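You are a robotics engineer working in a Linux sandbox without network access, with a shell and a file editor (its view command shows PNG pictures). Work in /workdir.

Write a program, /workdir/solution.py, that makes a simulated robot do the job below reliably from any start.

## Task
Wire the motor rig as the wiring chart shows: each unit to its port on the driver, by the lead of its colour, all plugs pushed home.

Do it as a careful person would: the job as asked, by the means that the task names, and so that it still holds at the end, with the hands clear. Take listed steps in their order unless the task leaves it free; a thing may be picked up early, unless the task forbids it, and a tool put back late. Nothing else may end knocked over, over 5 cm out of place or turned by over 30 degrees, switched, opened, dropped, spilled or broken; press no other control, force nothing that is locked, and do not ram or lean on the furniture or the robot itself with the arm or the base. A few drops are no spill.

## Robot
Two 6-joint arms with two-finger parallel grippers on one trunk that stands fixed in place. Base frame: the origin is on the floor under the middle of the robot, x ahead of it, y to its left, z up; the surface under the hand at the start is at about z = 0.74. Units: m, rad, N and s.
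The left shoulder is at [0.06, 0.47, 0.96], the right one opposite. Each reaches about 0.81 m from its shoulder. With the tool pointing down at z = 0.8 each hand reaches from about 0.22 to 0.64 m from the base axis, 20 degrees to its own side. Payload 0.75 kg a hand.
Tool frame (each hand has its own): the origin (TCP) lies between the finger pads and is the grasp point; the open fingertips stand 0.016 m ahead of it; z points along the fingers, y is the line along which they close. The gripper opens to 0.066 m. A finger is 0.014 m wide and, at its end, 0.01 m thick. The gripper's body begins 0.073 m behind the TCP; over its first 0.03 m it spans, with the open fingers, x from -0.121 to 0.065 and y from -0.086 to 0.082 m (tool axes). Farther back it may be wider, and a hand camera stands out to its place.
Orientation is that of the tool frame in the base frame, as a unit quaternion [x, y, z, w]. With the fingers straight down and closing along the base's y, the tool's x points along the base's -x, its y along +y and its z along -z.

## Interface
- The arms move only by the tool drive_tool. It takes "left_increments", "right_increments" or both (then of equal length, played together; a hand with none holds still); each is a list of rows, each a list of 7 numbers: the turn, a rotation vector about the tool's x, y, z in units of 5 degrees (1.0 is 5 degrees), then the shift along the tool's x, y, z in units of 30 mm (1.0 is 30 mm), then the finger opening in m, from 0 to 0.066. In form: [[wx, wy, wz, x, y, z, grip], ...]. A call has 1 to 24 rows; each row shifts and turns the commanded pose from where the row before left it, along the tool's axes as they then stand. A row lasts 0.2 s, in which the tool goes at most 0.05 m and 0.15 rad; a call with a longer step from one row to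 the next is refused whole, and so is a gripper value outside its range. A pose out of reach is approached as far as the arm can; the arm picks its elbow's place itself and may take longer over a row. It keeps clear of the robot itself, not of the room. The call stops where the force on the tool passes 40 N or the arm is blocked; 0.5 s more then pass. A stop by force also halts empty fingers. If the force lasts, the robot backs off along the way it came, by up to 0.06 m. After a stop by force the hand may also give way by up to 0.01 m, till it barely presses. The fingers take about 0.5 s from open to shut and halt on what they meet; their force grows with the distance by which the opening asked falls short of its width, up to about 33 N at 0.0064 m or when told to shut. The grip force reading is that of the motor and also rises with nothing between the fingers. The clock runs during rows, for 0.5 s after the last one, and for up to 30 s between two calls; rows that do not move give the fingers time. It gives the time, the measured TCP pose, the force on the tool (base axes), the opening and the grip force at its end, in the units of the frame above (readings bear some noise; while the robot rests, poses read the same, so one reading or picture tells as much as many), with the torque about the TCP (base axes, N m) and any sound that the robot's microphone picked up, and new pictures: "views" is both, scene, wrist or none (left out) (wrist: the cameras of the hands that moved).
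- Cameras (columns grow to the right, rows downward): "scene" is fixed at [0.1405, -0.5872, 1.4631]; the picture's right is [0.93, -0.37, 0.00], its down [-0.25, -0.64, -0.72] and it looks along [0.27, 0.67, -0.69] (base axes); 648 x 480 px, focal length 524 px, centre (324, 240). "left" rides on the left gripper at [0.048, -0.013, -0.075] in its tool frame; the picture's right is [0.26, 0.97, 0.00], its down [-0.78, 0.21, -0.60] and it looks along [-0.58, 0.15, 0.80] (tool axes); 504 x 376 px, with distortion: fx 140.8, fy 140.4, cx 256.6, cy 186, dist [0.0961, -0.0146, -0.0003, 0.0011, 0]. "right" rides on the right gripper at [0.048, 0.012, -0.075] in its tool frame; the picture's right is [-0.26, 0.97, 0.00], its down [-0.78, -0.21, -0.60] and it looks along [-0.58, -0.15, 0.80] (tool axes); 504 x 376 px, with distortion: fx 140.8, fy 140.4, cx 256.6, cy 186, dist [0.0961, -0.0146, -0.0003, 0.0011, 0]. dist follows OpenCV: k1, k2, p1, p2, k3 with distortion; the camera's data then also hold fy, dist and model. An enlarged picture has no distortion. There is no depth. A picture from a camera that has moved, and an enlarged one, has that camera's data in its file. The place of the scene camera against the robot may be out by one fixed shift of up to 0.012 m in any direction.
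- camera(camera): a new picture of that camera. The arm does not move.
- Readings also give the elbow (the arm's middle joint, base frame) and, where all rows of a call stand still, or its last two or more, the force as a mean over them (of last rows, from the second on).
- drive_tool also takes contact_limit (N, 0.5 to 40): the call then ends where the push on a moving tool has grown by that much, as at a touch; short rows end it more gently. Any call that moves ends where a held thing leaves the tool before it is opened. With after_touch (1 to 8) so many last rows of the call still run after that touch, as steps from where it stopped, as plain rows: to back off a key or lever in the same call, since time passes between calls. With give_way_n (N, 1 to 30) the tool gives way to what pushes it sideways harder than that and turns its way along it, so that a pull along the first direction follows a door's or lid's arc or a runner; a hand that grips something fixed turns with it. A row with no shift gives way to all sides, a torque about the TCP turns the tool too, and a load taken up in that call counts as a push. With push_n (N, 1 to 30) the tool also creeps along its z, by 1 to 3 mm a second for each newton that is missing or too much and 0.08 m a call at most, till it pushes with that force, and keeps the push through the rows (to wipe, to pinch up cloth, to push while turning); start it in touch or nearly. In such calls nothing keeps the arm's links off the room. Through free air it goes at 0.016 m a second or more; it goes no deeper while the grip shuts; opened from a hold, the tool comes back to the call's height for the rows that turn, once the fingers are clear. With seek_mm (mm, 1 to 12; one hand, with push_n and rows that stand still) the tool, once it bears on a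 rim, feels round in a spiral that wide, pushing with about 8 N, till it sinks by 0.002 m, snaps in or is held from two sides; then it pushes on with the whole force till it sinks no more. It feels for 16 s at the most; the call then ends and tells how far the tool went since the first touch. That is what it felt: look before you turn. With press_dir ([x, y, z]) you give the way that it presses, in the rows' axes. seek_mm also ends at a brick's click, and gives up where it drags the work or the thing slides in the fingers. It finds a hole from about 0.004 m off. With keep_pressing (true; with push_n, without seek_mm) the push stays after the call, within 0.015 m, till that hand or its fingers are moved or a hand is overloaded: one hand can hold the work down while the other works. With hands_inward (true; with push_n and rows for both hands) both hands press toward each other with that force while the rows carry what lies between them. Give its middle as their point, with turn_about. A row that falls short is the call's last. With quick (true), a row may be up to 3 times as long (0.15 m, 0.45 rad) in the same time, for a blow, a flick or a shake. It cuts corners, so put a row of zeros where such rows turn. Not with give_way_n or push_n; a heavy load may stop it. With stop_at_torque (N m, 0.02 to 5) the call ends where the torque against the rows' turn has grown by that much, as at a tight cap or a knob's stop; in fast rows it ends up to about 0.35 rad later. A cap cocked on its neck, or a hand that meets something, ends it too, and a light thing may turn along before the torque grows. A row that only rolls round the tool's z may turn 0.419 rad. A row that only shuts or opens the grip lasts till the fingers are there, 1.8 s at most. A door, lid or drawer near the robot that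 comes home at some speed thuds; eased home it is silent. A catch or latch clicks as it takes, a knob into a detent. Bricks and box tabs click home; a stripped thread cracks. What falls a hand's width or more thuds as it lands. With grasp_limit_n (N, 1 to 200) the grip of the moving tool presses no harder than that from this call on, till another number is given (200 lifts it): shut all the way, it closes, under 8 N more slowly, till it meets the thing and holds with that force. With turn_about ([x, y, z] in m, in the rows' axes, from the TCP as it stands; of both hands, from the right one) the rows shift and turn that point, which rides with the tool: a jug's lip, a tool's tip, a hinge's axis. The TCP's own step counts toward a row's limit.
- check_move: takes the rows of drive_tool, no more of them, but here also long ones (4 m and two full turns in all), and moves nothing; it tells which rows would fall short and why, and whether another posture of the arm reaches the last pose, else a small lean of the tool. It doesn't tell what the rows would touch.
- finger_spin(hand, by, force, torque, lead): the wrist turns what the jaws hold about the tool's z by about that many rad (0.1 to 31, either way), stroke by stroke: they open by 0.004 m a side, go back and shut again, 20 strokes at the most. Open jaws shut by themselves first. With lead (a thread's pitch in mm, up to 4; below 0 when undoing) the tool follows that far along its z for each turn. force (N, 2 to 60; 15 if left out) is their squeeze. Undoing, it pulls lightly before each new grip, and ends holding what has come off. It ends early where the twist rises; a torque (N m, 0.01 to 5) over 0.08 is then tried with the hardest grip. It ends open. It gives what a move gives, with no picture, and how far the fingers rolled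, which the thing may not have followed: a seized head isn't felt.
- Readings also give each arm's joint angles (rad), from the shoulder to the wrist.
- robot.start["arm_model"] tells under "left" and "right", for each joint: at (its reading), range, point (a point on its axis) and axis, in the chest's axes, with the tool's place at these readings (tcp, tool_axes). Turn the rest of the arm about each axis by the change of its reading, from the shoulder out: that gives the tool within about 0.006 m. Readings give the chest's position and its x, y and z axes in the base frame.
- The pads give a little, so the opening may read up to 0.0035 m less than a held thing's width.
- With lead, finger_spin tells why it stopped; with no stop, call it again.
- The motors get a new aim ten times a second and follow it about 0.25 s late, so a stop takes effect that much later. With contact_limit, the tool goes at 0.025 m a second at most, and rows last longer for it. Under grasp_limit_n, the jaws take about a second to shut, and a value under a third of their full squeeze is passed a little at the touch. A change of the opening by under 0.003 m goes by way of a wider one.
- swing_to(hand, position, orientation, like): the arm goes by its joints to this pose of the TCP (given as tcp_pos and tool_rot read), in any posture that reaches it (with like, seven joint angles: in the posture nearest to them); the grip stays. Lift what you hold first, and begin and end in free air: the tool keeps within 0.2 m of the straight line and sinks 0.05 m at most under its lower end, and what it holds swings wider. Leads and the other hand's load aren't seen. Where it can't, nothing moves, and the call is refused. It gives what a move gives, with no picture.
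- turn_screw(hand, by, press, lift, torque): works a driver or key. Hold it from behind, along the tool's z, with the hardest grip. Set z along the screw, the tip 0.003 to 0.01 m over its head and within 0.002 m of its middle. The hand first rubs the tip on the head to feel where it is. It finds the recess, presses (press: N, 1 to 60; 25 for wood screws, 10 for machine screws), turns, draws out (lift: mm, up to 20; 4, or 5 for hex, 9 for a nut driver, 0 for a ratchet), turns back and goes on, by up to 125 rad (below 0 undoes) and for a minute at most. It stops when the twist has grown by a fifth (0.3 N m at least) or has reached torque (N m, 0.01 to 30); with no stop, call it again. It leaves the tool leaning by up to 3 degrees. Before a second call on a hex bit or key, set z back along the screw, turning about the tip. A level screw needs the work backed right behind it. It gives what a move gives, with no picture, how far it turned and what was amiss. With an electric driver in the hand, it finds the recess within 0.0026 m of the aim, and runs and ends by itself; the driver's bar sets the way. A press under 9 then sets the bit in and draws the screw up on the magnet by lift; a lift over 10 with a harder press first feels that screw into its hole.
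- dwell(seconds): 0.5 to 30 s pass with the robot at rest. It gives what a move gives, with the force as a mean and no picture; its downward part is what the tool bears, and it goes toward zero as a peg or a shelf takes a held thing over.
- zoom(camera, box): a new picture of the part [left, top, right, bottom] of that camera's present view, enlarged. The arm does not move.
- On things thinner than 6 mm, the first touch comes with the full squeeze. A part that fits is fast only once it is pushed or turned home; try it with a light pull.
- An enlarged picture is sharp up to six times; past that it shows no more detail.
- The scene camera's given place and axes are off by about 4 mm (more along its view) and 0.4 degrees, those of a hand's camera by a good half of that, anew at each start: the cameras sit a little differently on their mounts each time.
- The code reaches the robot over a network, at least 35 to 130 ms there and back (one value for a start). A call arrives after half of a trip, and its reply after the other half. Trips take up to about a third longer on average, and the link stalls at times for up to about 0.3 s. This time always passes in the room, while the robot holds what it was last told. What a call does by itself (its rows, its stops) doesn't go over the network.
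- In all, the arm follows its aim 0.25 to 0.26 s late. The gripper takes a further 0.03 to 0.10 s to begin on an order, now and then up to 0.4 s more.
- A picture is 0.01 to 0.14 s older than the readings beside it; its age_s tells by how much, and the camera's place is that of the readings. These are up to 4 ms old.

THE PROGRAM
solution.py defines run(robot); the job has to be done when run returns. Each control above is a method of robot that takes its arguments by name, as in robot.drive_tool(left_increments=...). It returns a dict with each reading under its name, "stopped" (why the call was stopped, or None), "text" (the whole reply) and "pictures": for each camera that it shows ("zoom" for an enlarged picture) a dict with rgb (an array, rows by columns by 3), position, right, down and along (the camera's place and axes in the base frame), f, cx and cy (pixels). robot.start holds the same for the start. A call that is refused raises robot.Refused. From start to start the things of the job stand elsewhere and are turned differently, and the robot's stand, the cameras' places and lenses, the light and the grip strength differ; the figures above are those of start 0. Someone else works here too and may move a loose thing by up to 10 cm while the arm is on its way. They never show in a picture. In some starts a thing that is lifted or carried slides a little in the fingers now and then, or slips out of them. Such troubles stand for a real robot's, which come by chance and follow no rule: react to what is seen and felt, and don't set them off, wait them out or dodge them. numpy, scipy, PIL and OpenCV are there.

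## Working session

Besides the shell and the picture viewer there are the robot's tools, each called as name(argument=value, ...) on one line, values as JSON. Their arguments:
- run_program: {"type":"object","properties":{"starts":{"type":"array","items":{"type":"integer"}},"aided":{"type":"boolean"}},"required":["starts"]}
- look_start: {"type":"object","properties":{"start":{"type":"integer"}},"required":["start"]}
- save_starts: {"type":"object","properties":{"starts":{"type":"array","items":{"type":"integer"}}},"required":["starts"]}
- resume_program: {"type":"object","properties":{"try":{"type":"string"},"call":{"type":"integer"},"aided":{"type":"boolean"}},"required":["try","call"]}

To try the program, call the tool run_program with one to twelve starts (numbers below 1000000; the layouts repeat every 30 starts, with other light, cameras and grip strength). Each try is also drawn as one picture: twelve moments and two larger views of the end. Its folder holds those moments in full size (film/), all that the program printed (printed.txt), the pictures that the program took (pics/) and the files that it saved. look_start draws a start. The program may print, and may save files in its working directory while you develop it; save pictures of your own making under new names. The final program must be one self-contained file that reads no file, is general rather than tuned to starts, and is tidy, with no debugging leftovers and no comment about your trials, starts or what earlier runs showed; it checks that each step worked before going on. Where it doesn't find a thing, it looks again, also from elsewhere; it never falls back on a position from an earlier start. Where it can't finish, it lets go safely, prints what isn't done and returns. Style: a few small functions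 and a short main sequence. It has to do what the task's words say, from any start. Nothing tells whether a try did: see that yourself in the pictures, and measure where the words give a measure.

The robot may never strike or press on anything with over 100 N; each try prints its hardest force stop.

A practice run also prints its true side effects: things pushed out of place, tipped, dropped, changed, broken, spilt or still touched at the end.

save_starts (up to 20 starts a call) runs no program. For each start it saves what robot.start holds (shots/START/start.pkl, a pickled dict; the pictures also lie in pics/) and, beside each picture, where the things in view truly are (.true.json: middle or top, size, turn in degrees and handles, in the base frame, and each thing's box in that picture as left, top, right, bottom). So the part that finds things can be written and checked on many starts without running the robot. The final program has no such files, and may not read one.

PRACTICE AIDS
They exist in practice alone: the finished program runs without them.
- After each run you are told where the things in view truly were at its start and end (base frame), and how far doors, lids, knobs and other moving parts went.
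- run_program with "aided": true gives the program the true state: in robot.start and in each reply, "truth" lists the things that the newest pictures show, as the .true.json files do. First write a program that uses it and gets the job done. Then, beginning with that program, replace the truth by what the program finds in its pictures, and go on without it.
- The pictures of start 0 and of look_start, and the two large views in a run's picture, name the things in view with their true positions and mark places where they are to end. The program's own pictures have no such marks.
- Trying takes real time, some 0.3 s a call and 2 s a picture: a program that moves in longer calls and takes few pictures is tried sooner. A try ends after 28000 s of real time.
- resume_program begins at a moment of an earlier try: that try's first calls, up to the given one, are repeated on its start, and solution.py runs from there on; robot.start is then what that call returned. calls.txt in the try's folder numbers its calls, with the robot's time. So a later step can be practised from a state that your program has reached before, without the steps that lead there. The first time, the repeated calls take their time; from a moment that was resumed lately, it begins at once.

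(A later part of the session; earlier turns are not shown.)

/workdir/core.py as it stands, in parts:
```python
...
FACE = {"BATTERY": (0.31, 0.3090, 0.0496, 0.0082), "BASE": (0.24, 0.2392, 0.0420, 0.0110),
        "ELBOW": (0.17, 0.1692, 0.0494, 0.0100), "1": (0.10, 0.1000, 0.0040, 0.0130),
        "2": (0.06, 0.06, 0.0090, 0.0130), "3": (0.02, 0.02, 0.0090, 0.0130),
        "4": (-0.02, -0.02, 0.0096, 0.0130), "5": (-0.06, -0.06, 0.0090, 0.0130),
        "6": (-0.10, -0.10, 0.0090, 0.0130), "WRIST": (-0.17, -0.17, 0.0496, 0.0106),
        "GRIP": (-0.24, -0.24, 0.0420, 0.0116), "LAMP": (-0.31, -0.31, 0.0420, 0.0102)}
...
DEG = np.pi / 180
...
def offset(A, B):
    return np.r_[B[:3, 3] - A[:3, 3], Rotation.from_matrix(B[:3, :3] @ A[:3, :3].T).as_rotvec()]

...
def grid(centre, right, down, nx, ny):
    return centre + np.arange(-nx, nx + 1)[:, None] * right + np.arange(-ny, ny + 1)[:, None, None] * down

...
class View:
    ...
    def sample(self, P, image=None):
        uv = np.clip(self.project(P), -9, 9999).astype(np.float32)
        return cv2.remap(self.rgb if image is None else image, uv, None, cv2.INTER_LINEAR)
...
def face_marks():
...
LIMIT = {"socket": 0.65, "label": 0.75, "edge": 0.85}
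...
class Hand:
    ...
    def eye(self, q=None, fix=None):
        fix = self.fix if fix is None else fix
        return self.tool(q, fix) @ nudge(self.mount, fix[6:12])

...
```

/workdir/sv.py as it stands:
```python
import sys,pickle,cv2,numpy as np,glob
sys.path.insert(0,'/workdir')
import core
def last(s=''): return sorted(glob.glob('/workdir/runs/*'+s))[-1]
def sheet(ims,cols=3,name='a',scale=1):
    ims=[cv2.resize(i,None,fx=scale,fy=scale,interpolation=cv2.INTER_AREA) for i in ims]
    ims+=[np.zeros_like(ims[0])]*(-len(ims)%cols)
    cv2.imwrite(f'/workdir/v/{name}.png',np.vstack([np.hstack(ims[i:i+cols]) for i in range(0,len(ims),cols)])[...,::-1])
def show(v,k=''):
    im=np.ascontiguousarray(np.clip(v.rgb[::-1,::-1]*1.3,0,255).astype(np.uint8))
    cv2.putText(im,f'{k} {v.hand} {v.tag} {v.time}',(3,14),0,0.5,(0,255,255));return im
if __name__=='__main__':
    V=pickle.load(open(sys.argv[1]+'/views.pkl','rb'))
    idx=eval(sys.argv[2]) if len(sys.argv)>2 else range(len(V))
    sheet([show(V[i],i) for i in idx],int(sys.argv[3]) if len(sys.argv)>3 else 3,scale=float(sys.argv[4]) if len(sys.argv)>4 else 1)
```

run_program(starts=[0,3,4])

```text
start 0: the program ran to its end; ended at 98 s after 79 calls; force stops 0; side effects: none; picture: runs/010_start0/film.png
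truly, at the start (base frame, m): red lead middle [0.305, 0.22, 0.744]; red plug middle [0.416, 0.227, 0.746], turned -97.0 degrees; red plug middle [0.41, 0.183, 0.746], turned -98.0 degrees; yellow lead middle [0.313, 0.02, 0.743]; yellow plug middle [0.423, 0.003, 0.746], turned -110.0 degrees; yellow plug middle [0.408, -0.038, 0.746], turned -110.0 degrees; blue lead middle [0.359, 0.267, 0.743]; blue plug middle [0.446, 0.337, 0.746], turned -63.0 degrees; blue plug middle [0.466, 0.298, 0.746], turned -63.0 degrees; orange lead middle [0.281, -0.262, 0.743]; orange plug middle [0.381, -0.212, 0.746], turned -75.0 degrees; orange plug middle [0.392, -0.255, 0.746], turned -75.0 degrees; white lead middle [0.339, 0.133, 0.743]; white plug middle [0.449, 0.123, 0.746], turned -106.0 degrees; white plug middle [0.437, 0.081, 0.746], turned -106.0 degrees; green lead middle [0.232, -0.102, 0.742]
truly, at the end (base frame, m): red lead middle [0.305, 0.22, 0.744]; red plug middle [0.416, 0.227, 0.746], turned -97.0 degrees; red plug middle [0.41, 0.183, 0.746], turned -98.0 degrees; yellow lead middle [0.313, 0.02, 0.743]; yellow plug middle [0.423, 0.003, 0.746], turned -110.0 degrees; yellow plug middle [0.408, -0.038, 0.746], turned -110.0 degrees; blue lead middle [0.359, 0.267, 0.743]; blue plug middle [0.446, 0.337, 0.746], turned -63.0 degrees; blue plug middle [0.466, 0.298, 0.746], turned -63.0 degrees; orange lead middle [0.281, -0.262, 0.743]; orange plug middle [0.381, -0.212, 0.746], turned -75.0 degrees; orange plug middle [0.392, -0.255, 0.746], turned -75.0 degrees; white lead middle [0.339, 0.133, 0.743]; white plug middle [0.449, 0.123, 0.746], turned -106.0 degrees; white plug middle [0.437, 0.081, 0.746], turned -106.0 degrees; green lead middle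 [0.232, -0.102, 0.742]

start 3: the program ran to its end; ended at 99 s after 79 calls; force stops 0; side effects: none; picture: runs/010_start3/film.png
truly, at the start (base frame, m): red lead middle [0.183, 0.113, 0.742]; red plug middle [0.294, 0.121, 0.746], turned -97.0 degrees; red plug middle [0.288, 0.078, 0.746], turned -97.0 degrees; yellow lead middle [0.254, -0.045, 0.743]; yellow plug middle [0.351, 0.009, 0.746], turned -73.0 degrees; yellow plug middle [0.365, -0.033, 0.746], turned -72.0 degrees; blue lead middle [0.226, 0.225, 0.743]; blue plug middle [0.337, 0.236, 0.746], turned -96.0 degrees; blue plug middle [0.332, 0.193, 0.746], turned -96.0 degrees; orange lead middle [0.195, -0.281, 0.743]; orange plug middle [0.281, -0.21, 0.746], turned -62.0 degrees; orange plug middle [0.301, -0.249, 0.746], turned -62.0 degrees; white lead middle [0.31, 0.044, 0.743]; white plug middle [0.405, 0.1, 0.746], turned -71.0 degrees; white plug middle [0.42, 0.058, 0.746], turned -71.0 degrees; green lead middle [0.209, -0.067, 0.744]
truly, at the end (base frame, m): red lead middle [0.183, 0.113, 0.742]; red plug middle [0.294, 0.121, 0.746], turned -97.0 degrees; red plug middle [0.288, 0.078, 0.746], turned -97.0 degrees; yellow lead middle [0.254, -0.045, 0.743]; yellow plug middle [0.351, 0.009, 0.746], turned -73.0 degrees; yellow plug middle [0.365, -0.033, 0.746], turned -72.0 degrees; blue lead middle [0.226, 0.225, 0.743]; blue plug middle [0.337, 0.236, 0.746], turned -96.0 degrees; blue plug middle [0.332, 0.193, 0.746], turned -96.0 degrees; orange lead middle [0.195, -0.281, 0.743]; orange plug middle [0.281, -0.21, 0.746], turned -62.0 degrees; orange plug middle [0.301, -0.249, 0.746], turned -62.0 degrees; white lead middle [0.31, 0.044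, 0.743]; white plug middle [0.405, 0.1, 0.746], turned -71.0 degrees; white plug middle [0.42, 0.058, 0.746], turned -71.0 degrees; green lead middle [0.209, -0.067, 0.744]

start 4: the program ran to its end; ended at 99 s after 79 calls; force stops 0; side effects: none; picture: runs/010_start4/film.png
truly, at the start (base frame, m): red lead middle [0.322, 0.069, 0.743]; red plug middle [0.434, 0.071, 0.746], turned -100.0 degrees; red plug middle [0.426, 0.028, 0.746], turned -100.0 degrees; yellow lead middle [0.28, -0.124, 0.744]; yellow plug middle [0.388, -0.153, 0.746], turned -119.0 degrees; yellow plug middle [0.366, -0.192, 0.746], turned -114.0 degrees; blue lead middle [0.338, 0.217, 0.743]; blue plug middle [0.445, 0.19, 0.746], turned -115.0 degrees; blue plug middle [0.426, 0.15, 0.746], turned -115.0 degrees; orange lead middle [0.265, -0.353, 0.743]; orange plug middle [0.367, -0.397, 0.746], turned -125.0 degrees; orange plug middle [0.342, -0.433, 0.746], turned -125.0 degrees; white lead middle [0.285, -0.091, 0.743]; white plug middle [0.38, -0.039, 0.746], turned -76.0 degrees; white plug middle [0.399, -0.088, 0.746], turned -80.0 degrees; green lead middle [0.343, -0.244, 0.743]
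truly, at the end (base frame, m): red lead middle [0.322, 0.069, 0.743]; red plug middle [0.434, 0.071, 0.746], turned -100.0 degrees; red plug middle [0.426, 0.028, 0.746], turned -100.0 degrees; yellow lead middle [0.28, -0.124, 0.744]; yellow plug middle [0.388, -0.153, 0.746], turned -119.0 degrees; yellow plug middle [0.366, -0.192, 0.746], turned -114.0 degrees; blue lead middle [0.338, 0.217, 0.743]; blue plug middle [0.445, 0.19, 0.746], turned -115.0 degrees; blue plug middle [0.426, 0.15, 0.746], turned -115.0 degrees; orange lead middle [0.265, -0.353, 0.743]; orange plug middle [0.367, -0.397, 0.746], turned -125.0 degrees; orange plug middle [0.342, -0.433, 0.746], turned -125.0 degrees; white lead middle [0.285, -0.091, 0.743]; white plug middle [0.38, -0.039, 0.746], turned -76.0 degrees; white plug middle [0.399, -0.088, 0.746], turned -80.0 degrees; green lead middle [0.343, -0.244, 0.743]
```

```bash
cd /workdir && grep -v step runs/010_start0/log.txt | cut -c1-150 | head -28; for s in 0 3 4; do grep -c "too few" runs/010_start$s/log.txt; grep -v '^ ' runs/010_start$s/log.txt; done
```

```text
  register [0, 10, 10] 20 12.0 moved tool [-27.0, -49.1, 4.3] [0.31, -0.55, 2.7] chi 1.0
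rig right 0.95 [ 0.52784642  0.01491383  0.73940065 -0.00575418] [0.12, -0.18, -0.21, -0.5, -1.55, -1.37]
  register [5, 5, 6] 16 10.2 moved tool [-1.8, -0.7, -1.9] [0.02, -0.18, 0.21] chi 1.0
  register [6, 6, 9] 21 5.0 moved tool [0.0, 0.1, -0.0] [-0.01, 0.02, -0.0] chi 0.2
  register [5, 4, 7] 16 10.1 moved tool [-0.0, -0.4, -0.3] [-0.07, -0.01, 0.01] chi 0.5
  register [6, 6, 2] 14 5.0 moved tool [0.0, 0.1, -0.3] [-0.03, 0.07, -0.0] chi 0.5
  register [4, 3, 7] 14 5.0 moved tool [-0.0, -0.2, -0.1] [-0.02, 0.04, -0.01] chi 0.3
  register [6, 5, 8] 19 5.0 moved tool [-0.1, -0.0, 0.0] [-0.03, -0.03, 0.02] chi 0.4
  register [3, 2, 10] 15 6.6 moved tool [-0.2, 0.8, -0.3] [0.12, -0.03, 0.04] chi 0.7
  register [5, 4, 9] 18 5.0 moved tool [-0.3, 0.2, -0.1] [-0.02, -0.02, 0.02] chi 0.5
  register [4, 0, 8] 12 6.0 moved tool [0.6, 0.2, 0.1] [0.01, -0.1, 0.06] chi 0.6
  register [4, 3, 10] 17 5.0 moved tool [0.1, 0.0, -0.0] [-0.01, 0.01, 0.0] chi 0.3
  register [3, 3, 6] 12 7.0 moved tool [0.2, -0.0, -0.0] [0.01, 0.02, 0.02] chi 0.2
  register [4, 4, 9] 17 5.0 moved tool [0.3, -0.1, 0.0] [-0.0, -0.03, -0.04] chi 0.5
  register [2, 1, 5] 8 6.7 moved tool [0.1, 0.1, 0.0] [0.0, 0.04, 0.03] chi 0.3
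  register [3, 1, 7] 11 5.0 moved tool [0.0, -0.2, -0.3] [-0.01, 0.03, -0.03] chi 0.4
  register [2, 1, 4] 7 5.4 moved tool [0.4, 0.2, 0.3] [0.02, -0.06, 0.03] chi 0.6
  register [5, 4, 7] 16 5.0 moved tool [0.1, 0.0, -0.1] [-0.0, 0.01, -0.04] chi 0.5
  register: too few 4
  register [3, 0, 6] 9 5.9 moved tool [-0.3, 0.1, -0.3] [-0.0, 0.03, 0.03] chi 0.6
  register [1, 1, 2] 4 6.9 moved tool [0.4, -0.2, 0.2] [-0.05, -0.05, 0.03] chi 0.4
  register [3, 2, 7] 12 5.0 moved tool [0.1, -0.1, -0.1] [-0.03, 0.07, -0.04] chi 0.4
  register [2, 1, 5] 8 7.6 moved tool [-0.3, 0.1, -0.0] [0.05, 0.05, -0.04] chi 0.4
  register [5, 3, 7] 15 5.0 moved tool [-0.1, 0.0, 0.1] [0.03, 0.01, -0.01] chi 0.2
  register [3, 2, 6] 11 7.1 moved tool [0.4, 0.1, 0.2] [0.03, -0.1, 0.02] chi 0.5
  register [5, 3, 3] 11 5.0 moved tool [-0.1, -0.0, 0.0] [-0.01, 0.02, 0.03] chi 0.4
[ 0.52977168  0.01668649  0.73825939 -0.00576259] [0.15, 0.49, -0.32, -1.35, -2.13, -0.66] [-0.5, -0.9, -1.6] [0.11, 0.17, 0.0]
  register [0, 10, 7] 17 12.0 moved tool [-16.5, -55.5, -7.3] [-2.74, 2.96, 2.47] chi 1.6
1
rig right 0.95 [ 0.52784642  0.01491383  0.73940065 -0.00575418] [0.12, -0.18, -0.21, -0.5, -1.55, -1.37]
[ 0.52977168  0.01668649  0.73825939 -0.00576259] [0.15, 0.49, -0.32, -1.35, -2.13, -0.66] [-0.5, -0.9, -1.6] [0.11, 0.17, 0.0]
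rig left 0.89 [ 0.5091183   0.01378678  0.74009892 -0.00279477] [-0.06, 0.01, -0.01, 3.44, -0.52, 1.79]
[ 0.5138435   0.0121011   0.740461   -0.00973391] [-0.1, 0.07, 0.41, 2.56, -0.98, 2.26] [-0.3, 0.1, 0.9] [0.25, 0.13, -0.03]
0
rig right 0.94 [4.63582686e-01 1.71294005e-02 7.39864993e-01 4.11605290e-04] [-0.01, -0.09, -0.14, -0.13, -0.46, 0.68]
[ 0.4702875   0.01617678  0.73948504 -0.00502933] [0.15, 0.53, 0.01, -1.34, -0.24, 2.17] [-2.6, -0.0, 0.5] [-0.24, 0.09, 0.02]
rig left 0.92 [0.46807741 0.02720992 0.73977958 0.00755145] [0.16, -0.0, 0.03, -0.91, -1.32, -2.58]
[0.47407934 0.02545392 0.74086378 0.00884967] [0.24, 0.43, -0.05, -1.95, -1.33, -1.78] [-0.8, 0.0, 0.9] [0.19, 0.19, 0.03]
5
rig right 0.9 [ 0.51202156 -0.12386273  0.73993659  0.00091631] [-0.02, 0.08, 0.15, 2.99, 0.51, -0.14]
[ 0.51351636 -0.12378161  0.73999892  0.00774305] [-0.11, 0.03, 0.04, 2.65, 0.61, -0.46] [1.3, -0.0, 0.1] [-0.34, 0.45, 0.0]
rig left 0.93 [ 0.50820836 -0.12452515  0.73797874 -0.00241904] [-0.05, -0.5, -0.54, 1.35, 1.44, -0.25]
[ 0.5194778  -0.12346573  0.74015155  0.00589796] [0.21, 0.19, -0.34, -1.36, 1.41, 2.13] [1.2, 0.2, -0.1] [-0.12, 0.37, -0.04]
```

```bash
cd /workdir && cat > t_bundle.py <<'E'
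from sv import *
from core import *
np.set_printoptions(suppress=True,linewidth=200,precision=2)
names=list(FACE);ys=np.array([FACE[n][0] for n in names])
sets=[]
for st in(0,3,4):
    class Rb: start=pickle.load(open(f'runs/010_start{st}/start.pkl','rb'))
    V=pickle.load(open(f'runs/010_start{st}/views.pkl','rb'))
    for hn in('right','left'):
        h=Hand(Rb,hn);vs=[v for v in V if v.hand==hn and hasattr(v,'marks') and v.tag=='cal']
        S=least_squares(lambda d:np.r_[np.concatenate([offset(h.eye(v.q,h.fix+d),v.T)*[1,1,1,.1,.1,.1] for v in vs])/3e-4,d/np.sqrt(np.diag(h.doubt))],np.zeros(16),x_scale=0.01)
        h.fix=h.fix+S.x;sets.append((h,vs))
# linear model: residual = r0 + Jh*dh + Jv*dv - marks
rows=[];NM=12*2+12*2+1+2+2
def midx(kind,P):
    k=int(np.argmin(np.abs(ys-P[1])));return k
A=[];b=[];nv=sum(len(vs) for h,vs in sets);N=NM+16*len(sets)+6*nv;iv=0;meta=[]
for si,(h,vs) in enumerate(sets):
    sd=np.sqrt(np.diag(h.doubt))
    for v in vs:
        M=[m for m in v.marks if m[2]>(0.8 if m[0]!='edge' else 0.9)]
        P=np.array([m[1] for m in M]);rays=np.array([m[4] for m in M]);W=np.array([m[5] for m in M])
        def f(d):
            T=h.eye(v.q,h.fix+d);D=rays@T[:3,:3].T
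            return (T[:3,3]-D*T[0,3]/D[:,:1]-P)[:,1:],D
        r0,D=f(np.zeros(16));J=np.array([(f(1e-6*e)[0]-r0)/1e-6 for e in np.eye(16)])
        for i,m in enumerate(M):
            k=midx(m[0],m[1])
            for c in(0,1):
                if W[i,c]==0:continue
                a=np.zeros(N);a[NM+16*si:NM+16*si+16]=J[:,i,c];a[NM+16*len(sets)+6*iv:][:6]=J[:6,i,c]
                if m[0]=='socket':a[2*k+c]=-1
                elif m[0]=='label':a[24+2*k+c]=-1
                else:a[48+(len(names[k])>1)]=-1
                if len(names[k])>1 and m[0]!='edge': a[50]=D[i,1+c]/D[i,0]
                w=W[i,c]*{'socket':1.5,'label':2.5,'edge':3}[m[0]]
                A.append(a*w);b.append(-r0[i,c]*w);meta.append((m[0],w))
        iv+=1
n0=len(A)
pri=np.r_[[0.0003]*24,[0.003]*24,0.003,0.003,0.002,1,1,np.tile(sd,len(sets)),np.tile(np.array([0.02,0.02,0.02,0.08,0.08,0.08])*DEG,nv)]
A=np.vstack([A,np.diag(1/pri)]);b=np.r_[b,np.zeros(N)];w=np.ones(len(b))
for it in range(4):
    x=np.linalg.lstsq(A*w[:,None],b*w,rcond=None)[0];r=A@x-b;w[:n0]=1/np.sqrt(1+(r[:n0]/2)**2)
print('socket',1000*x[:24].reshape(12,2).T);print('label',1000*x[24:48].reshape(12,2).T);print('edge',1000*x[48:51])
for k in LIMIT: print(k,1000*np.std([r[i]/m[1] for i,m in enumerate(meta) if m[0]==k]))
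print(np.degrees(x[NM+16*len(sets):].reshape(-1,6).std(0)))
# atlas
acc=[]
for h,vs in sets:
    for v in vs:
        G=grid(np.array([0,0,0.055]),-0.0004*Y,-0.0004*Z,860,50);im=v.sample(G)[...,0].astype(float);ok=np.zeros(im.shape,bool)
        for m in v.marks:
            if m[0]=='label' and m[2]>0.78: u=int(860-m[1][1]/0.0004);wd=75 if abs(m[1][1])>0.11 else 45;ok[:,max(0,u-wd):u+wd]=True;im[:,max(0,u-wd):u+wd]/=np.percentile(im[:55,max(0,u-wd):u+wd],97)
        acc.append(np.where(ok,im,np.nan))
at=np.nan_to_num(np.nanmedian(acc,0));t=np.zeros_like(at)
for kind,P,mk in face_marks():
    if kind=='label':
        u,vv=round(860-P[1]/0.0004),round(50+(0.055-P[2])/0.0004);hh,ww=mk.shape;t[vv-hh//2:vv+hh//2+1,u-ww//2:u+ww//2+1]=mk/255
cv2.imwrite('v/a.png',np.clip(np.vstack([np.dstack([at]*3),np.dstack([at,at,t])])*230,0,255).astype(np.uint8))
E
python3 t_bundle.py 2>&1 | grep -v Warn
```

```text
  at=np.nan_to_num(np.nanmedian(acc,0));t=np.zeros_like(at)
socket [[-0.05 -0.01  0.03  0.03  0.02 -0.01 -0.01 -0.02 -0.05  0.01  0.03  0.01]
 [ 0.17  0.14  0.11 -0.05 -0.07 -0.07 -0.08 -0.06 -0.07  0.1   0.06  0.03]]
label [[ 0.31  0.24  1.04 -0.    0.25  0.29 -0.37  0.34  0.18 -0.28 -0.24 -0.67]
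 [-0.45 -0.39 -0.37 -0.   -0.4  -0.9  -0.87 -0.63 -0.55 -0.47 -0.49 -0.55]]
edge [-0.03  0.04 -0.19]
socket 0.06836221583114885
label 0.09361704503706368
edge 0.2534741012728248
[0.   0.01 0.   0.03 0.03 0.02]
```

View /workdir/v/a.png

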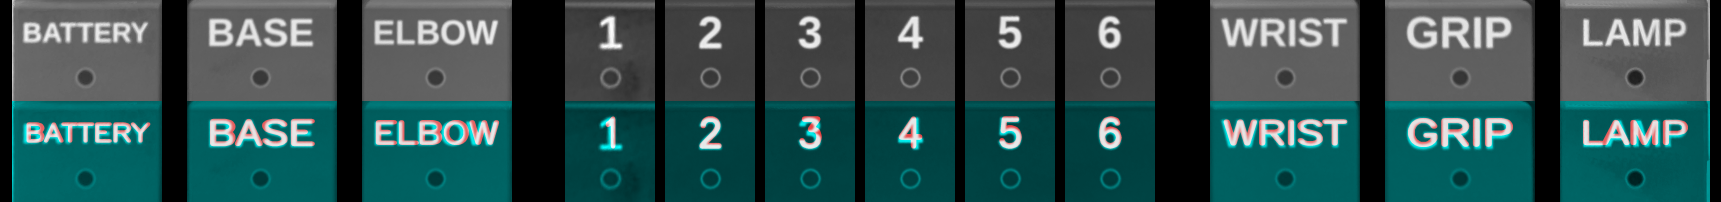

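```bash
cd /workdir && ls && cat core.py
```

```text
__pycache__
an1.py
ba.py
core.py
dev.py
devrun.py
geo.py
kin.py
mont.py
obs0.pkl
obs1.pkl
pics
runs
shots
solution.py
start0
sv.py
t_bundle.py
t_driver.py
t_err.py
t_loc.py
t_reg.py
v
vis.py
import numpy as np, cv2
from functools import lru_cache
from scipy.optimize import least_squares
from scipy.spatial.transform import Rotation

SOCKET_Z, PLATE_Z, TOP_Z, LABEL_Z = 0.044, 0.012, 0.072, 0.0625
FACE = {"BATTERY": (0.31, 0.3090, 0.0496, 0.0082), "BASE": (0.24, 0.2392, 0.0420, 0.0110),
        "ELBOW": (0.17, 0.1692, 0.0494, 0.0100), "1": (0.10, 0.1000, 0.0040, 0.0130),
        "2": (0.06, 0.06, 0.0090, 0.0130), "3": (0.02, 0.02, 0.0090, 0.0130),
        "4": (-0.02, -0.02, 0.0096, 0.0130), "5": (-0.06, -0.06, 0.0090, 0.0130),
        "6": (-0.10, -0.10, 0.0090, 0.0130), "WRIST": (-0.17, -0.17, 0.0496, 0.0106),
        "GRIP": (-0.24, -0.24, 0.0420, 0.0116), "LAMP": (-0.31, -0.31, 0.0420, 0.0102)}
X, Y, Z = np.eye(3)
DEG = np.pi / 180
inv, norm = np.linalg.inv, np.linalg.norm
LOG = []
def log(*a): LOG.append(' '.join(str(x) for x in a))
def mm(v): return np.round(1000 * np.asarray(v), 1).tolist()
def dg(v): return np.round(np.degrees(v), 2).tolist()

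# ---------------------------------------------------------------- geometry
def pose(R=np.eye(3), p=(0, 0, 0)):
    T = np.eye(4)
    T[:3, :3], T[:3, 3] = R, p
    return T

def turn(v):
    return cv2.Rodrigues(np.asarray(v, float))[0]

def nudge(T, d):
    return pose(turn(d[3:]) @ T[:3, :3], T[:3, 3] + d[:3])

def shifted(T, d):
    return pose(T[:3, :3], T[:3, 3] + d)

def offset(A, B):
    return np.r_[B[:3, 3] - A[:3, 3], Rotation.from_matrix(B[:3, :3] @ A[:3, :3].T).as_rotvec()]

def carry(T, P):
    return P @ T[:3, :3].T + T[:3, 3]

def unit(v):
    return v / norm(v, axis=-1, keepdims=True)

def leaning(tilt, yaw=0.0):
    """Tool orientation with the fingers tilted forward from straight down."""
    return turn(yaw * Z) @ turn((np.pi - tilt) * Y)

def grid(centre, right, down, nx, ny):
    return centre + np.arange(-nx, nx + 1)[:, None] * right + np.arange(-ny, ny + 1)[:, None, None] * down

# ---------------------------------------------------------------- pictures
def camera_pose(pic):
    axes = np.c_[pic["right"], pic["down"], pic["along"]]
    return pose(Rotation.from_matrix(axes).as_matrix(), pic["position"])

class View:
    def __init__(self, pic, q, T):
        self.rgb, self.f, self.centre = pic["rgb"], pic["f"], np.array([pic["cx"], pic["cy"]]) - 0.5
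        self.q, self.T = q, T
    def project(self, P):
        Q = (P - self.T[:3, 3]) @ self.T[:3, :3]
        return Q[..., :2] / np.maximum(Q[..., 2:], 1e-4) * self.f + self.centre
    def sample(self, P, image=None):
        uv = np.clip(self.project(P), -9, 9999).astype(np.float32)
        return cv2.remap(self.rgb if image is None else image, uv, None, cv2.INTER_LINEAR)
    def sees(self, P, margin=4):
        uv = self.project(P)
        return np.all((uv > margin) & (uv < np.array(self.rgb.shape[1::-1]) - margin), axis=-1)

@lru_cache(None)
def lettering(text, w, h, pad):
    im = np.zeros((200, 160 * len(text)), np.uint8)
    cv2.putText(im, text, (20, 160), cv2.FONT_HERSHEY_SIMPLEX, 5, 255, 22)
    x, y, a, b = cv2.boundingRect(im)
    n = [2 * round(s / 2 + pad) + 1 for s in (w, h)]
    M = np.array([[4 * w / a, 0, 2 * n[0] - 0.5 - 4 * w / a * (x + a / 2 - 0.5)], [0, 4 * h / b, 2 * n[1] - 0.5 - 4 * h / b * (y + b / 2 - 0.5)]])
    return cv2.resize(cv2.warpAffine(im, M, (4 * n[0], 4 * n[1])), n, interpolation=cv2.INTER_AREA).astype(np.float32)

def blur(image, sigma):
    return cv2.GaussianBlur(np.float32(image), (0, 0), sigma)

def likeness(patch, mark, floor):
    """Normalised correlation that gives nothing for a patch flatter than floor."""
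    mark = np.float32(mark - mark.mean())
    patch = patch - patch.mean()
    mean = lambda a: cv2.matchTemplate(a, np.ones_like(mark), cv2.TM_CCORR) / mark.size
    var = np.maximum(mean(patch * patch) - mean(patch) ** 2, 0)
    return cv2.matchTemplate(patch, mark, cv2.TM_CCORR) / (mark.size * mark.std() * np.sqrt(var + floor ** 2))

def peak(score):
    j, i = np.unravel_index(np.argmax(score), score.shape)
    def sub(line, k):
        if not 0 < k < len(line) - 1: return 0.0
        a, b, c = line[k - 1:k + 2]
        return 0.5 * (a - c) / min(a - 2 * b + c, -1e-9)
    return score[j, i], i + sub(score[j], i) - score.shape[1] // 2, j + sub(score[:, i], j) - score.shape[0] // 2

PX = 0.0004
def face_marks():
    r = np.hypot(*np.mgrid[-15:16, -15:16]) * PX
    ring = np.exp(-((r - 0.0037) / 0.0004) ** 2)
    edge = np.repeat(np.sign(np.arange(-6.0, 7))[:, None], 31, 1)
    for name, (y, label_y, w, h) in FACE.items():
        yield "socket", np.array([0, y, SOCKET_Z]), ring - (0.45 * (r < 0.0034) if len(name) > 1 else 0)
        yield "label", np.array([0, label_y, LABEL_Z]), lettering(name, w / PX, h / PX, 5)
        for dy in (-0.011, 0.011):
            yield "edge", np.array([0, y + dy, PLATE_Z]), edge

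LIMIT = {"socket": 0.65, "label": 0.75, "edge": 0.85}
def match_marks(view, reach):
    red, _, blue = cv2.split(view.rgb.astype(np.float32) + 8)
    n = int(reach / PX)
    maps = []
    for kind, P, mark in face_marks():
        h, w = np.array(mark.shape) // 2
        if not view.sees(grid(P, w * PX * Y, h * PX * Z, 1, 1)).all():
            continue
        grain = 0.001 / norm(view.project(P + 0.001 * np.array([Y, Z])) - view.project(P), axis=1).min()
        if grain > (0.0011 if kind == "socket" else 0.0025):
            continue
        area = grid(P, -PX * Y, -PX * Z, w + n, h + n)
        mark = blur(mark, np.hypot(0.8, 0.6 * grain / PX))
        score = likeness(blur(view.sample(area, red), 0.8), mark, 1.5 if kind == "socket" else 3)
        if kind == "edge":  # the plate's upper edge, not its lower one, leads from grey to brown
            score *= likeness(blur(view.sample(area, np.log(red / blue)), 0.8), mark, 0.03) > 0.5
        maps.append((kind, P, grain, score))
    if not maps:
        return []
    votes = sum(np.maximum(cv2.dilate(s, np.ones((7, 7))) - 0.5, 0) * (0.3 if kind == "edge" else 1) for kind, _, _, s in maps)
    _, i0, j0 = peak(blur(votes, 2))
    down, across = np.mgrid[-n:n + 1, -n:n + 1]
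    found = []
    for kind, P, grain, score in maps:
        astray = np.maximum(np.hypot(down - j0, (across - i0) * (kind != "edge")) * PX - 0.002, 0)
        score = score - 15 * astray
        s, i, j = peak(score[:, n:n + 1] if kind == "edge" else score)
        if s > LIMIT[kind] and max(abs(i), abs(j)) < n - 0.5:
            sigma = {"socket": 0.25, "label": 0.5, "edge": 1.0}[kind] * (grain + 0.0004)
            ray = (P - i * PX * Y - j * PX * Z - view.T[:3, 3]) @ view.T[:3, :3]
            found.append((kind, P, ray, [(kind != "edge") / sigma, 1 / sigma], s))
    return found

def find_driver(view):
    """First fix: the word on the driver's top."""
    grey = view.rgb[..., 1].astype(np.float32)
    word = blur(lettering("DRIVER", 111, 21, 6), 1.5)
    eye, best = view.T[:3, 3], (0,)
    for yaw in np.arange(-14, 15, 2) * DEG:
        R = turn(yaw * Z)
        for scale in np.arange(0.8, 1.25, 0.04):
            P = grid(eye + scale * ([0.03, 0.04, TOP_Z] - eye), -0.001 * R[:, 1], -0.001 * R[:, 0], 250, 120)
            s, i, j = peak(likeness(blur(view.sample(P, grey), 1), word, 8))
            if s > best[0]:
                best = s, pose(R, P[120, 250] - R @ [0.001 * j + 0.029, 0.001 * i + 0.041, TOP_Z])
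    return best

# ---------------------------------------------------------------- arms
JOINTS = [0, 1, 3, 4, 5, 6]
class Hand:
    def __init__(self, robot, name):
        self.robot, self.name, self.side = robot, name, 1 if name == "left" else -1
        start = robot.start
        model, chest = start["arm_model"][name], np.array(start["chest position"])
        self.at, self.limits, points, axes = (np.array(model[k])[JOINTS] for k in ("at", "range", "point", "axis"))
        self.points, self.axes = points + chest, unit(axes)
        self.zero = pose(Rotation.from_matrix(np.array(model["tool_axes"]).T).as_matrix(), model["tcp"] + chest)
        self.lens = start["pictures"][name]
        self.take(start)
        self.aim, self.grip = self.read, 0.066
        self.mount = inv(self.read) @ camera_pose(self.lens)
        self.sag = np.array([0, -7, 0, 0, 0, 0]) * 1e-3
        self.drag = np.array([3.5, 20, 8, 3, 4, 3]) * 1e-3
        # joint offsets, camera mount, rig
        self.fix = np.r_[np.zeros(12), 0.5, -0.04, 0.74, 0]
        self.doubt = np.diag(np.r_[np.array([0.6, 0.6, 0.8, 2.5, 2.5, 2.5]) * DEG, [0.002] * 3, [0.3 * DEG] * 3, 0.2, 0.2, 0.003, 1 * DEG] ** 2)
        self.seen_at = self.q
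        self.views = []

    def chain(self, q):
        T, points, axes = np.eye(4), [], []
        for point, axis, angle in zip(self.points, self.axes, q - self.at):
            points.append(carry(T, point))
            axes.append(T[:3, :3] @ axis)
            R = turn(axis * angle)
            T = T @ pose(R, point - R @ point)
        T = T @ self.zero
        return T, np.vstack([np.cross(axes, T[:3, 3] - points).T, np.transpose(axes)])

    def solve(self, T, q):
        for _ in range(40):
            now, J = self.chain(q)
            miss = offset(now, T)
            if norm(miss) < 1e-6:
                return q
            step = J.T @ np.linalg.solve(J @ J.T + 1e-6 * np.eye(6), miss)
            q = q + step / max(1, np.abs(step).max() / 0.3)
        return None

    def take(self, reply):
        self.reply = reply
        get = lambda key: np.array(reply[f"{self.name}_{key}"])
        self.read = pose(Rotation.from_quat(get("tool_rot")).as_matrix(), get("tcp_pos"))
        self.q = self.solve(self.read, get("joint angles")[JOINTS])
        self.opening, self.force = float(get("opening")), get("ft_force")

    def rig(self, fix):
        return pose(turn(fix[15] * Z), fix[12:15])

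    def tool(self, q=None, fix=None):
        fix = self.fix if fix is None else fix
        return inv(self.rig(fix)) @ self.chain((self.q if q is None else q) + fix[:6])[0]

    def eye(self, q=None, fix=None):
        fix = self.fix if fix is None else fix
        return self.tool(q, fix) @ nudge(self.mount, fix[6:12])

    def joints_for(self, T, q=None):
        q = self.solve(self.rig(self.fix) @ T, (self.q if q is None else q) + self.fix[:6])
        return None if q is None else q - self.fix[:6]

    def send(self, aims, rest=1, **options):
        rows = []
        for aim in aims:
            step = offset(np.eye(4), inv(self.aim) @ aim)
            rows.append([*(step[3:] / (5 * DEG)), *(step[:3] / 0.03), self.grip])
            self.aim = aim
        rows = np.array(rows + [[0] * 6 + [self.grip]] * rest, float).tolist()
        for k in range(0, len(rows), 24):
            self.take(self.robot.drive_tool(**{self.name + "_increments": rows[k:k + 24]}, **options))
            if self.reply["stopped"]:
                log("STOPPED", self.reply["stopped"], self.force)
                self.aim = self.read
                break

    def step_to(self, T, pace=0.024, learn=True, rest=1):
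        here = self.tool()
        way = offset(here, T)
        n = int(max(norm(way[:3]) / pace, norm(way[3:]) / 0.07)) + 1
        q, lead = self.q, self.solve(self.aim, self.q) - self.q
        aims = []
        for k in range(1, n + 1):
            q_next = self.joints_for(nudge(here, way * k / n), q)
            drive = np.where(np.abs(q_next - q) * n > 0.001, np.sign(q_next - q), 0)
            lead = np.where(drive, self.sag + drive * self.drag, self.sag + np.clip(lead - self.sag, -0.7 * self.drag, 0.7 * self.drag))
            q = q_next
            aims.append(self.chain(q + lead)[0])
        self.send(aims, rest)
        short = q - self.q
        if learn:
            self.sag += 0.6 * np.clip(short, -0.01, 0.01) * np.abs(drive)
        e = offset(self.tool(), T)
        log('  step', mm(way[:3]), 'left', mm(e[:3]), dg(e[3:]), 'short', mm(short), drive.astype(int).tolist(), 'sag', mm(self.sag), 'F', self.force.tolist())

    def go(self, T, within=0.004, point=np.zeros(3), tries=5, **k):
        for _ in range(tries):
            self.step_to(T, **k)
            if norm(carry(self.tool(), point) - carry(T, point)) < within:
                return True
        return False

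    def fingers(self, opening):
        self.grip = opening
        self.send([], 2)

    def look(self, points=None, box=(0, 0, 504, 376), tag=''):
        if points is not None:
            Q = carry(inv(self.eye()), np.array(points))
            xy = np.clip(Q[:, :2] / np.maximum(Q[:, 2:], 1e-3), -1.7, 1.7)
            r2, (k1, k2) = np.minimum((xy ** 2).sum(1, keepdims=True), 3), self.lens["dist"][:2]
            uv = xy * (1 + k1 * r2 + k2 * r2 ** 2) * self.lens["f"] + [self.lens["cx"], self.lens["cy"]]
            size = self.lens["rgb"].shape[1::-1]
            box = np.r_[np.clip(uv.min(0), 0, np.array(size) - 40), np.clip(uv.max(0), 40, size)]
        pic = self.robot.zoom(camera=self.name, box=[float(b) for b in box])["pictures"]["zoom"]
        q = self.solve(camera_pose(pic) @ inv(self.mount), self.q)
        view = View(pic, q, self.eye(q))
        view.tag, view.hand, view.opening, view.tool, view.time = tag, self.name, self.opening, self.tool(q), self.reply['time_s']
        self.views.append(view)
        return view

    def register(self, view, reaches=None, least=2):
        moved = np.minimum(np.abs(view.q - self.seen_at).max() / 0.5, 1)
        doubt = self.doubt + np.diag(np.r_[(0.1 + moved) * (np.array([0.06, 0.06, 0.06, 0.25, 0.25, 0.25]) * DEG) ** 2, np.zeros(10)])
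        root, step = np.linalg.cholesky(doubt), np.zeros(16)
        T0 = view.T
        if reaches is None:
            P = np.array([0, view.T[1, 3], SOCKET_Z])
            spread = norm([carry(self.eye(view.q, self.fix + d) @ inv(view.T), P) - P for d in root.T])
            reach = np.clip(3 * spread, 0.005, 0.018)
            reaches = [reach] + [r for r in (0.006, 0.0025) if r < 0.7 * reach]
        for reach in reaches:
            marks = match_marks(view, reach)
            if sum(m[0] != "edge" for m in marks) < least:
                view.T = self.eye(view.q)
                log('  register: too few', len(marks))
                return []
            P, rays, weights = (np.array([m[k] for m in marks]) for k in (1, 2, 3))
            def misses(step):
                T = self.eye(view.q, self.fix + root @ step)
                D = rays @ T[:3, :3].T
                return (T[:3, 3] - D * T[0, 3] / D[:, :1] - P)[:, 1:] * weights
            soft = max(1.5, reach / 0.002)
            for k in range(8):
                miss = misses(step).ravel()
                J = np.array([misses(step + 1e-4 * e).ravel() - miss for e in np.eye(16)]).T / 1e-4
                trust = 1 / (1 + (miss / (soft * max(1, 4 - k))) ** 2)
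                H = J.T @ (J * trust[:, None]) + np.eye(16)
                step = step - np.linalg.solve(H, J.T @ (trust * miss) + step)
            view.T = self.eye(view.q, self.fix + root @ step)
        good = [m for m, miss in zip(marks, misses(step)) if np.abs(miss).max() < 3]
        view.marks = [(m[0], m[1], m[4], e / np.maximum(m[3], 1), m[2], m[3]) for m, e in zip(marks, misses(step))]
        if sum(m[0] != "edge" for m in good) < least:
            view.T = self.eye(view.q)
            log('  register: too few good', len(good))
            return []
        self.fix, self.doubt, self.seen_at = self.fix + root @ step, root @ inv(H) @ root.T, view.q
        e = offset(view.tool, self.tool(view.q)); view.tool = self.tool(view.q)
        log('  register', [sum(m[0] == k for m in good) for k in LIMIT], len(marks), mm(reaches[0]), 'moved tool', mm(e[:3]), dg(e[3:]), 'chi', round(norm(step), 1))
        return good

def find_rig(hand):
    hand.go(pose(leaning(45 * DEG), [-0.15, 0.04 + 0.08 * hand.side, 0.24]), 0.02, rest=3)
    view = hand.look(box=(40, 0, 464, 250), tag='rig')
    score, D = find_driver(view)
    seen = inv(D) @ view.T
    # keep the line of sight to the word, and the table's level
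    word = np.array([0.029, 0.041, TOP_Z])
    ray = carry(D, word) - view.T[:3, 3]
    hand.fix[12:14] += (view.T[:3, 3] + ray * (TOP_Z - view.T[2, 3]) / ray[2] - word)[:2]
    view.T = seen
    good = hand.register(view, (0.012, 0.012, 0.005, 0.002), 5)
    log('rig', hand.name, round(score, 2), hand.fix[12:], dg(hand.fix[:6]))
    return bool(good)
```

```bash
cd /workdir && cat devrun.py sv.py solution.py; ls runs
```

```text
import pickle, traceback, core
def wrap(main):
    def run(robot):
        hands=[]
        try: main(robot,hands)
        except Exception: 
            core.log(traceback.format_exc()); print(traceback.format_exc()[-700:])
        finally:
            open('log.txt','w').write('\n'.join(core.LOG)+'\n')
            pickle.dump([v for h in hands for v in h.views],open('views.pkl','wb'))
    return run
import sys,pickle,cv2,numpy as np,glob
sys.path.insert(0,'/workdir')
import core
def last(s=''): return sorted(glob.glob('/workdir/runs/*'+s))[-1]
def sheet(ims,cols=3,name='a',scale=1):
    ims=[cv2.resize(i,None,fx=scale,fy=scale,interpolation=cv2.INTER_AREA) for i in ims]
    ims+=[np.zeros_like(ims[0])]*(-len(ims)%cols)
    cv2.imwrite(f'/workdir/v/{name}.png',np.vstack([np.hstack(ims[i:i+cols]) for i in range(0,len(ims),cols)])[...,::-1])
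def show(v,k=''):
    im=np.ascontiguousarray(np.clip(v.rgb[::-1,::-1]*1.3,0,255).astype(np.uint8))
    cv2.putText(im,f'{k} {v.hand} {v.tag} {v.time}',(3,14),0,0.5,(0,255,255));return im
if __name__=='__main__':
    V=pickle.load(open(sys.argv[1]+'/views.pkl','rb'))
    idx=eval(sys.argv[2]) if len(sys.argv)>2 else range(len(V))
    sheet([show(V[i],i) for i in idx],int(sys.argv[3]) if len(sys.argv)>3 else 3,scale=float(sys.argv[4]) if len(sys.argv)>4 else 1)
import sys; sys.path.insert(0,'/workdir')
from core import *
from devrun import wrap
import pickle
@wrap
def run(robot,hands):
    pickle.dump(robot.start,open('start.pkl','wb'))
    L,R=Hand(robot,'left'),Hand(robot,'right');hands+=[L,R]
    rng=np.random.default_rng(1)
    L.go(pose(leaning(0),[-0.22,0.4,0.3]),0.03)
    for H in (R,L):
        find_rig(H);c=0.02-H.fix[13]*1
        c=-H.fix[13]
        for x,y,tilt,z in((-0.12,0.07,45,0.16),(-0.09,0.06,30,0.15),(-0.06,0.05,25,0.13),(-0.05,0.05,40,0.10),(-0.05,0.11,30,0.11),(-0.07,0.15,45,0.11),(-0.04,0.19,25,0.11),(-0.10,0.22,25,0.16),(-0.05,0.26,35,0.10),(-0.06,0.3,20,0.14),(-0.13,0.2,30,0.15),(-0.15,0.1,25,0.17)):
            H.go(pose(leaning(tilt*DEG,rng.normal(0,0.08)),[x,c+H.side*y,z]),0.01,rest=3)
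            for b in((70,20,290,184),(220,20,440,184)): H.register(H.look(box=b,tag='cal'))
        log(H.fix[12:],dg(H.fix[:6]),mm(H.fix[6:9]),dg(H.fix[9:12]))
        H.go(pose(leaning(0),[-0.22,c+0.38*H.side,0.3]),0.03)
003_start0
004_start0
005_start0
006_start0
007_start0
007_start1
008_start0
009_start0
010_start0
010_start3
010_start4
```

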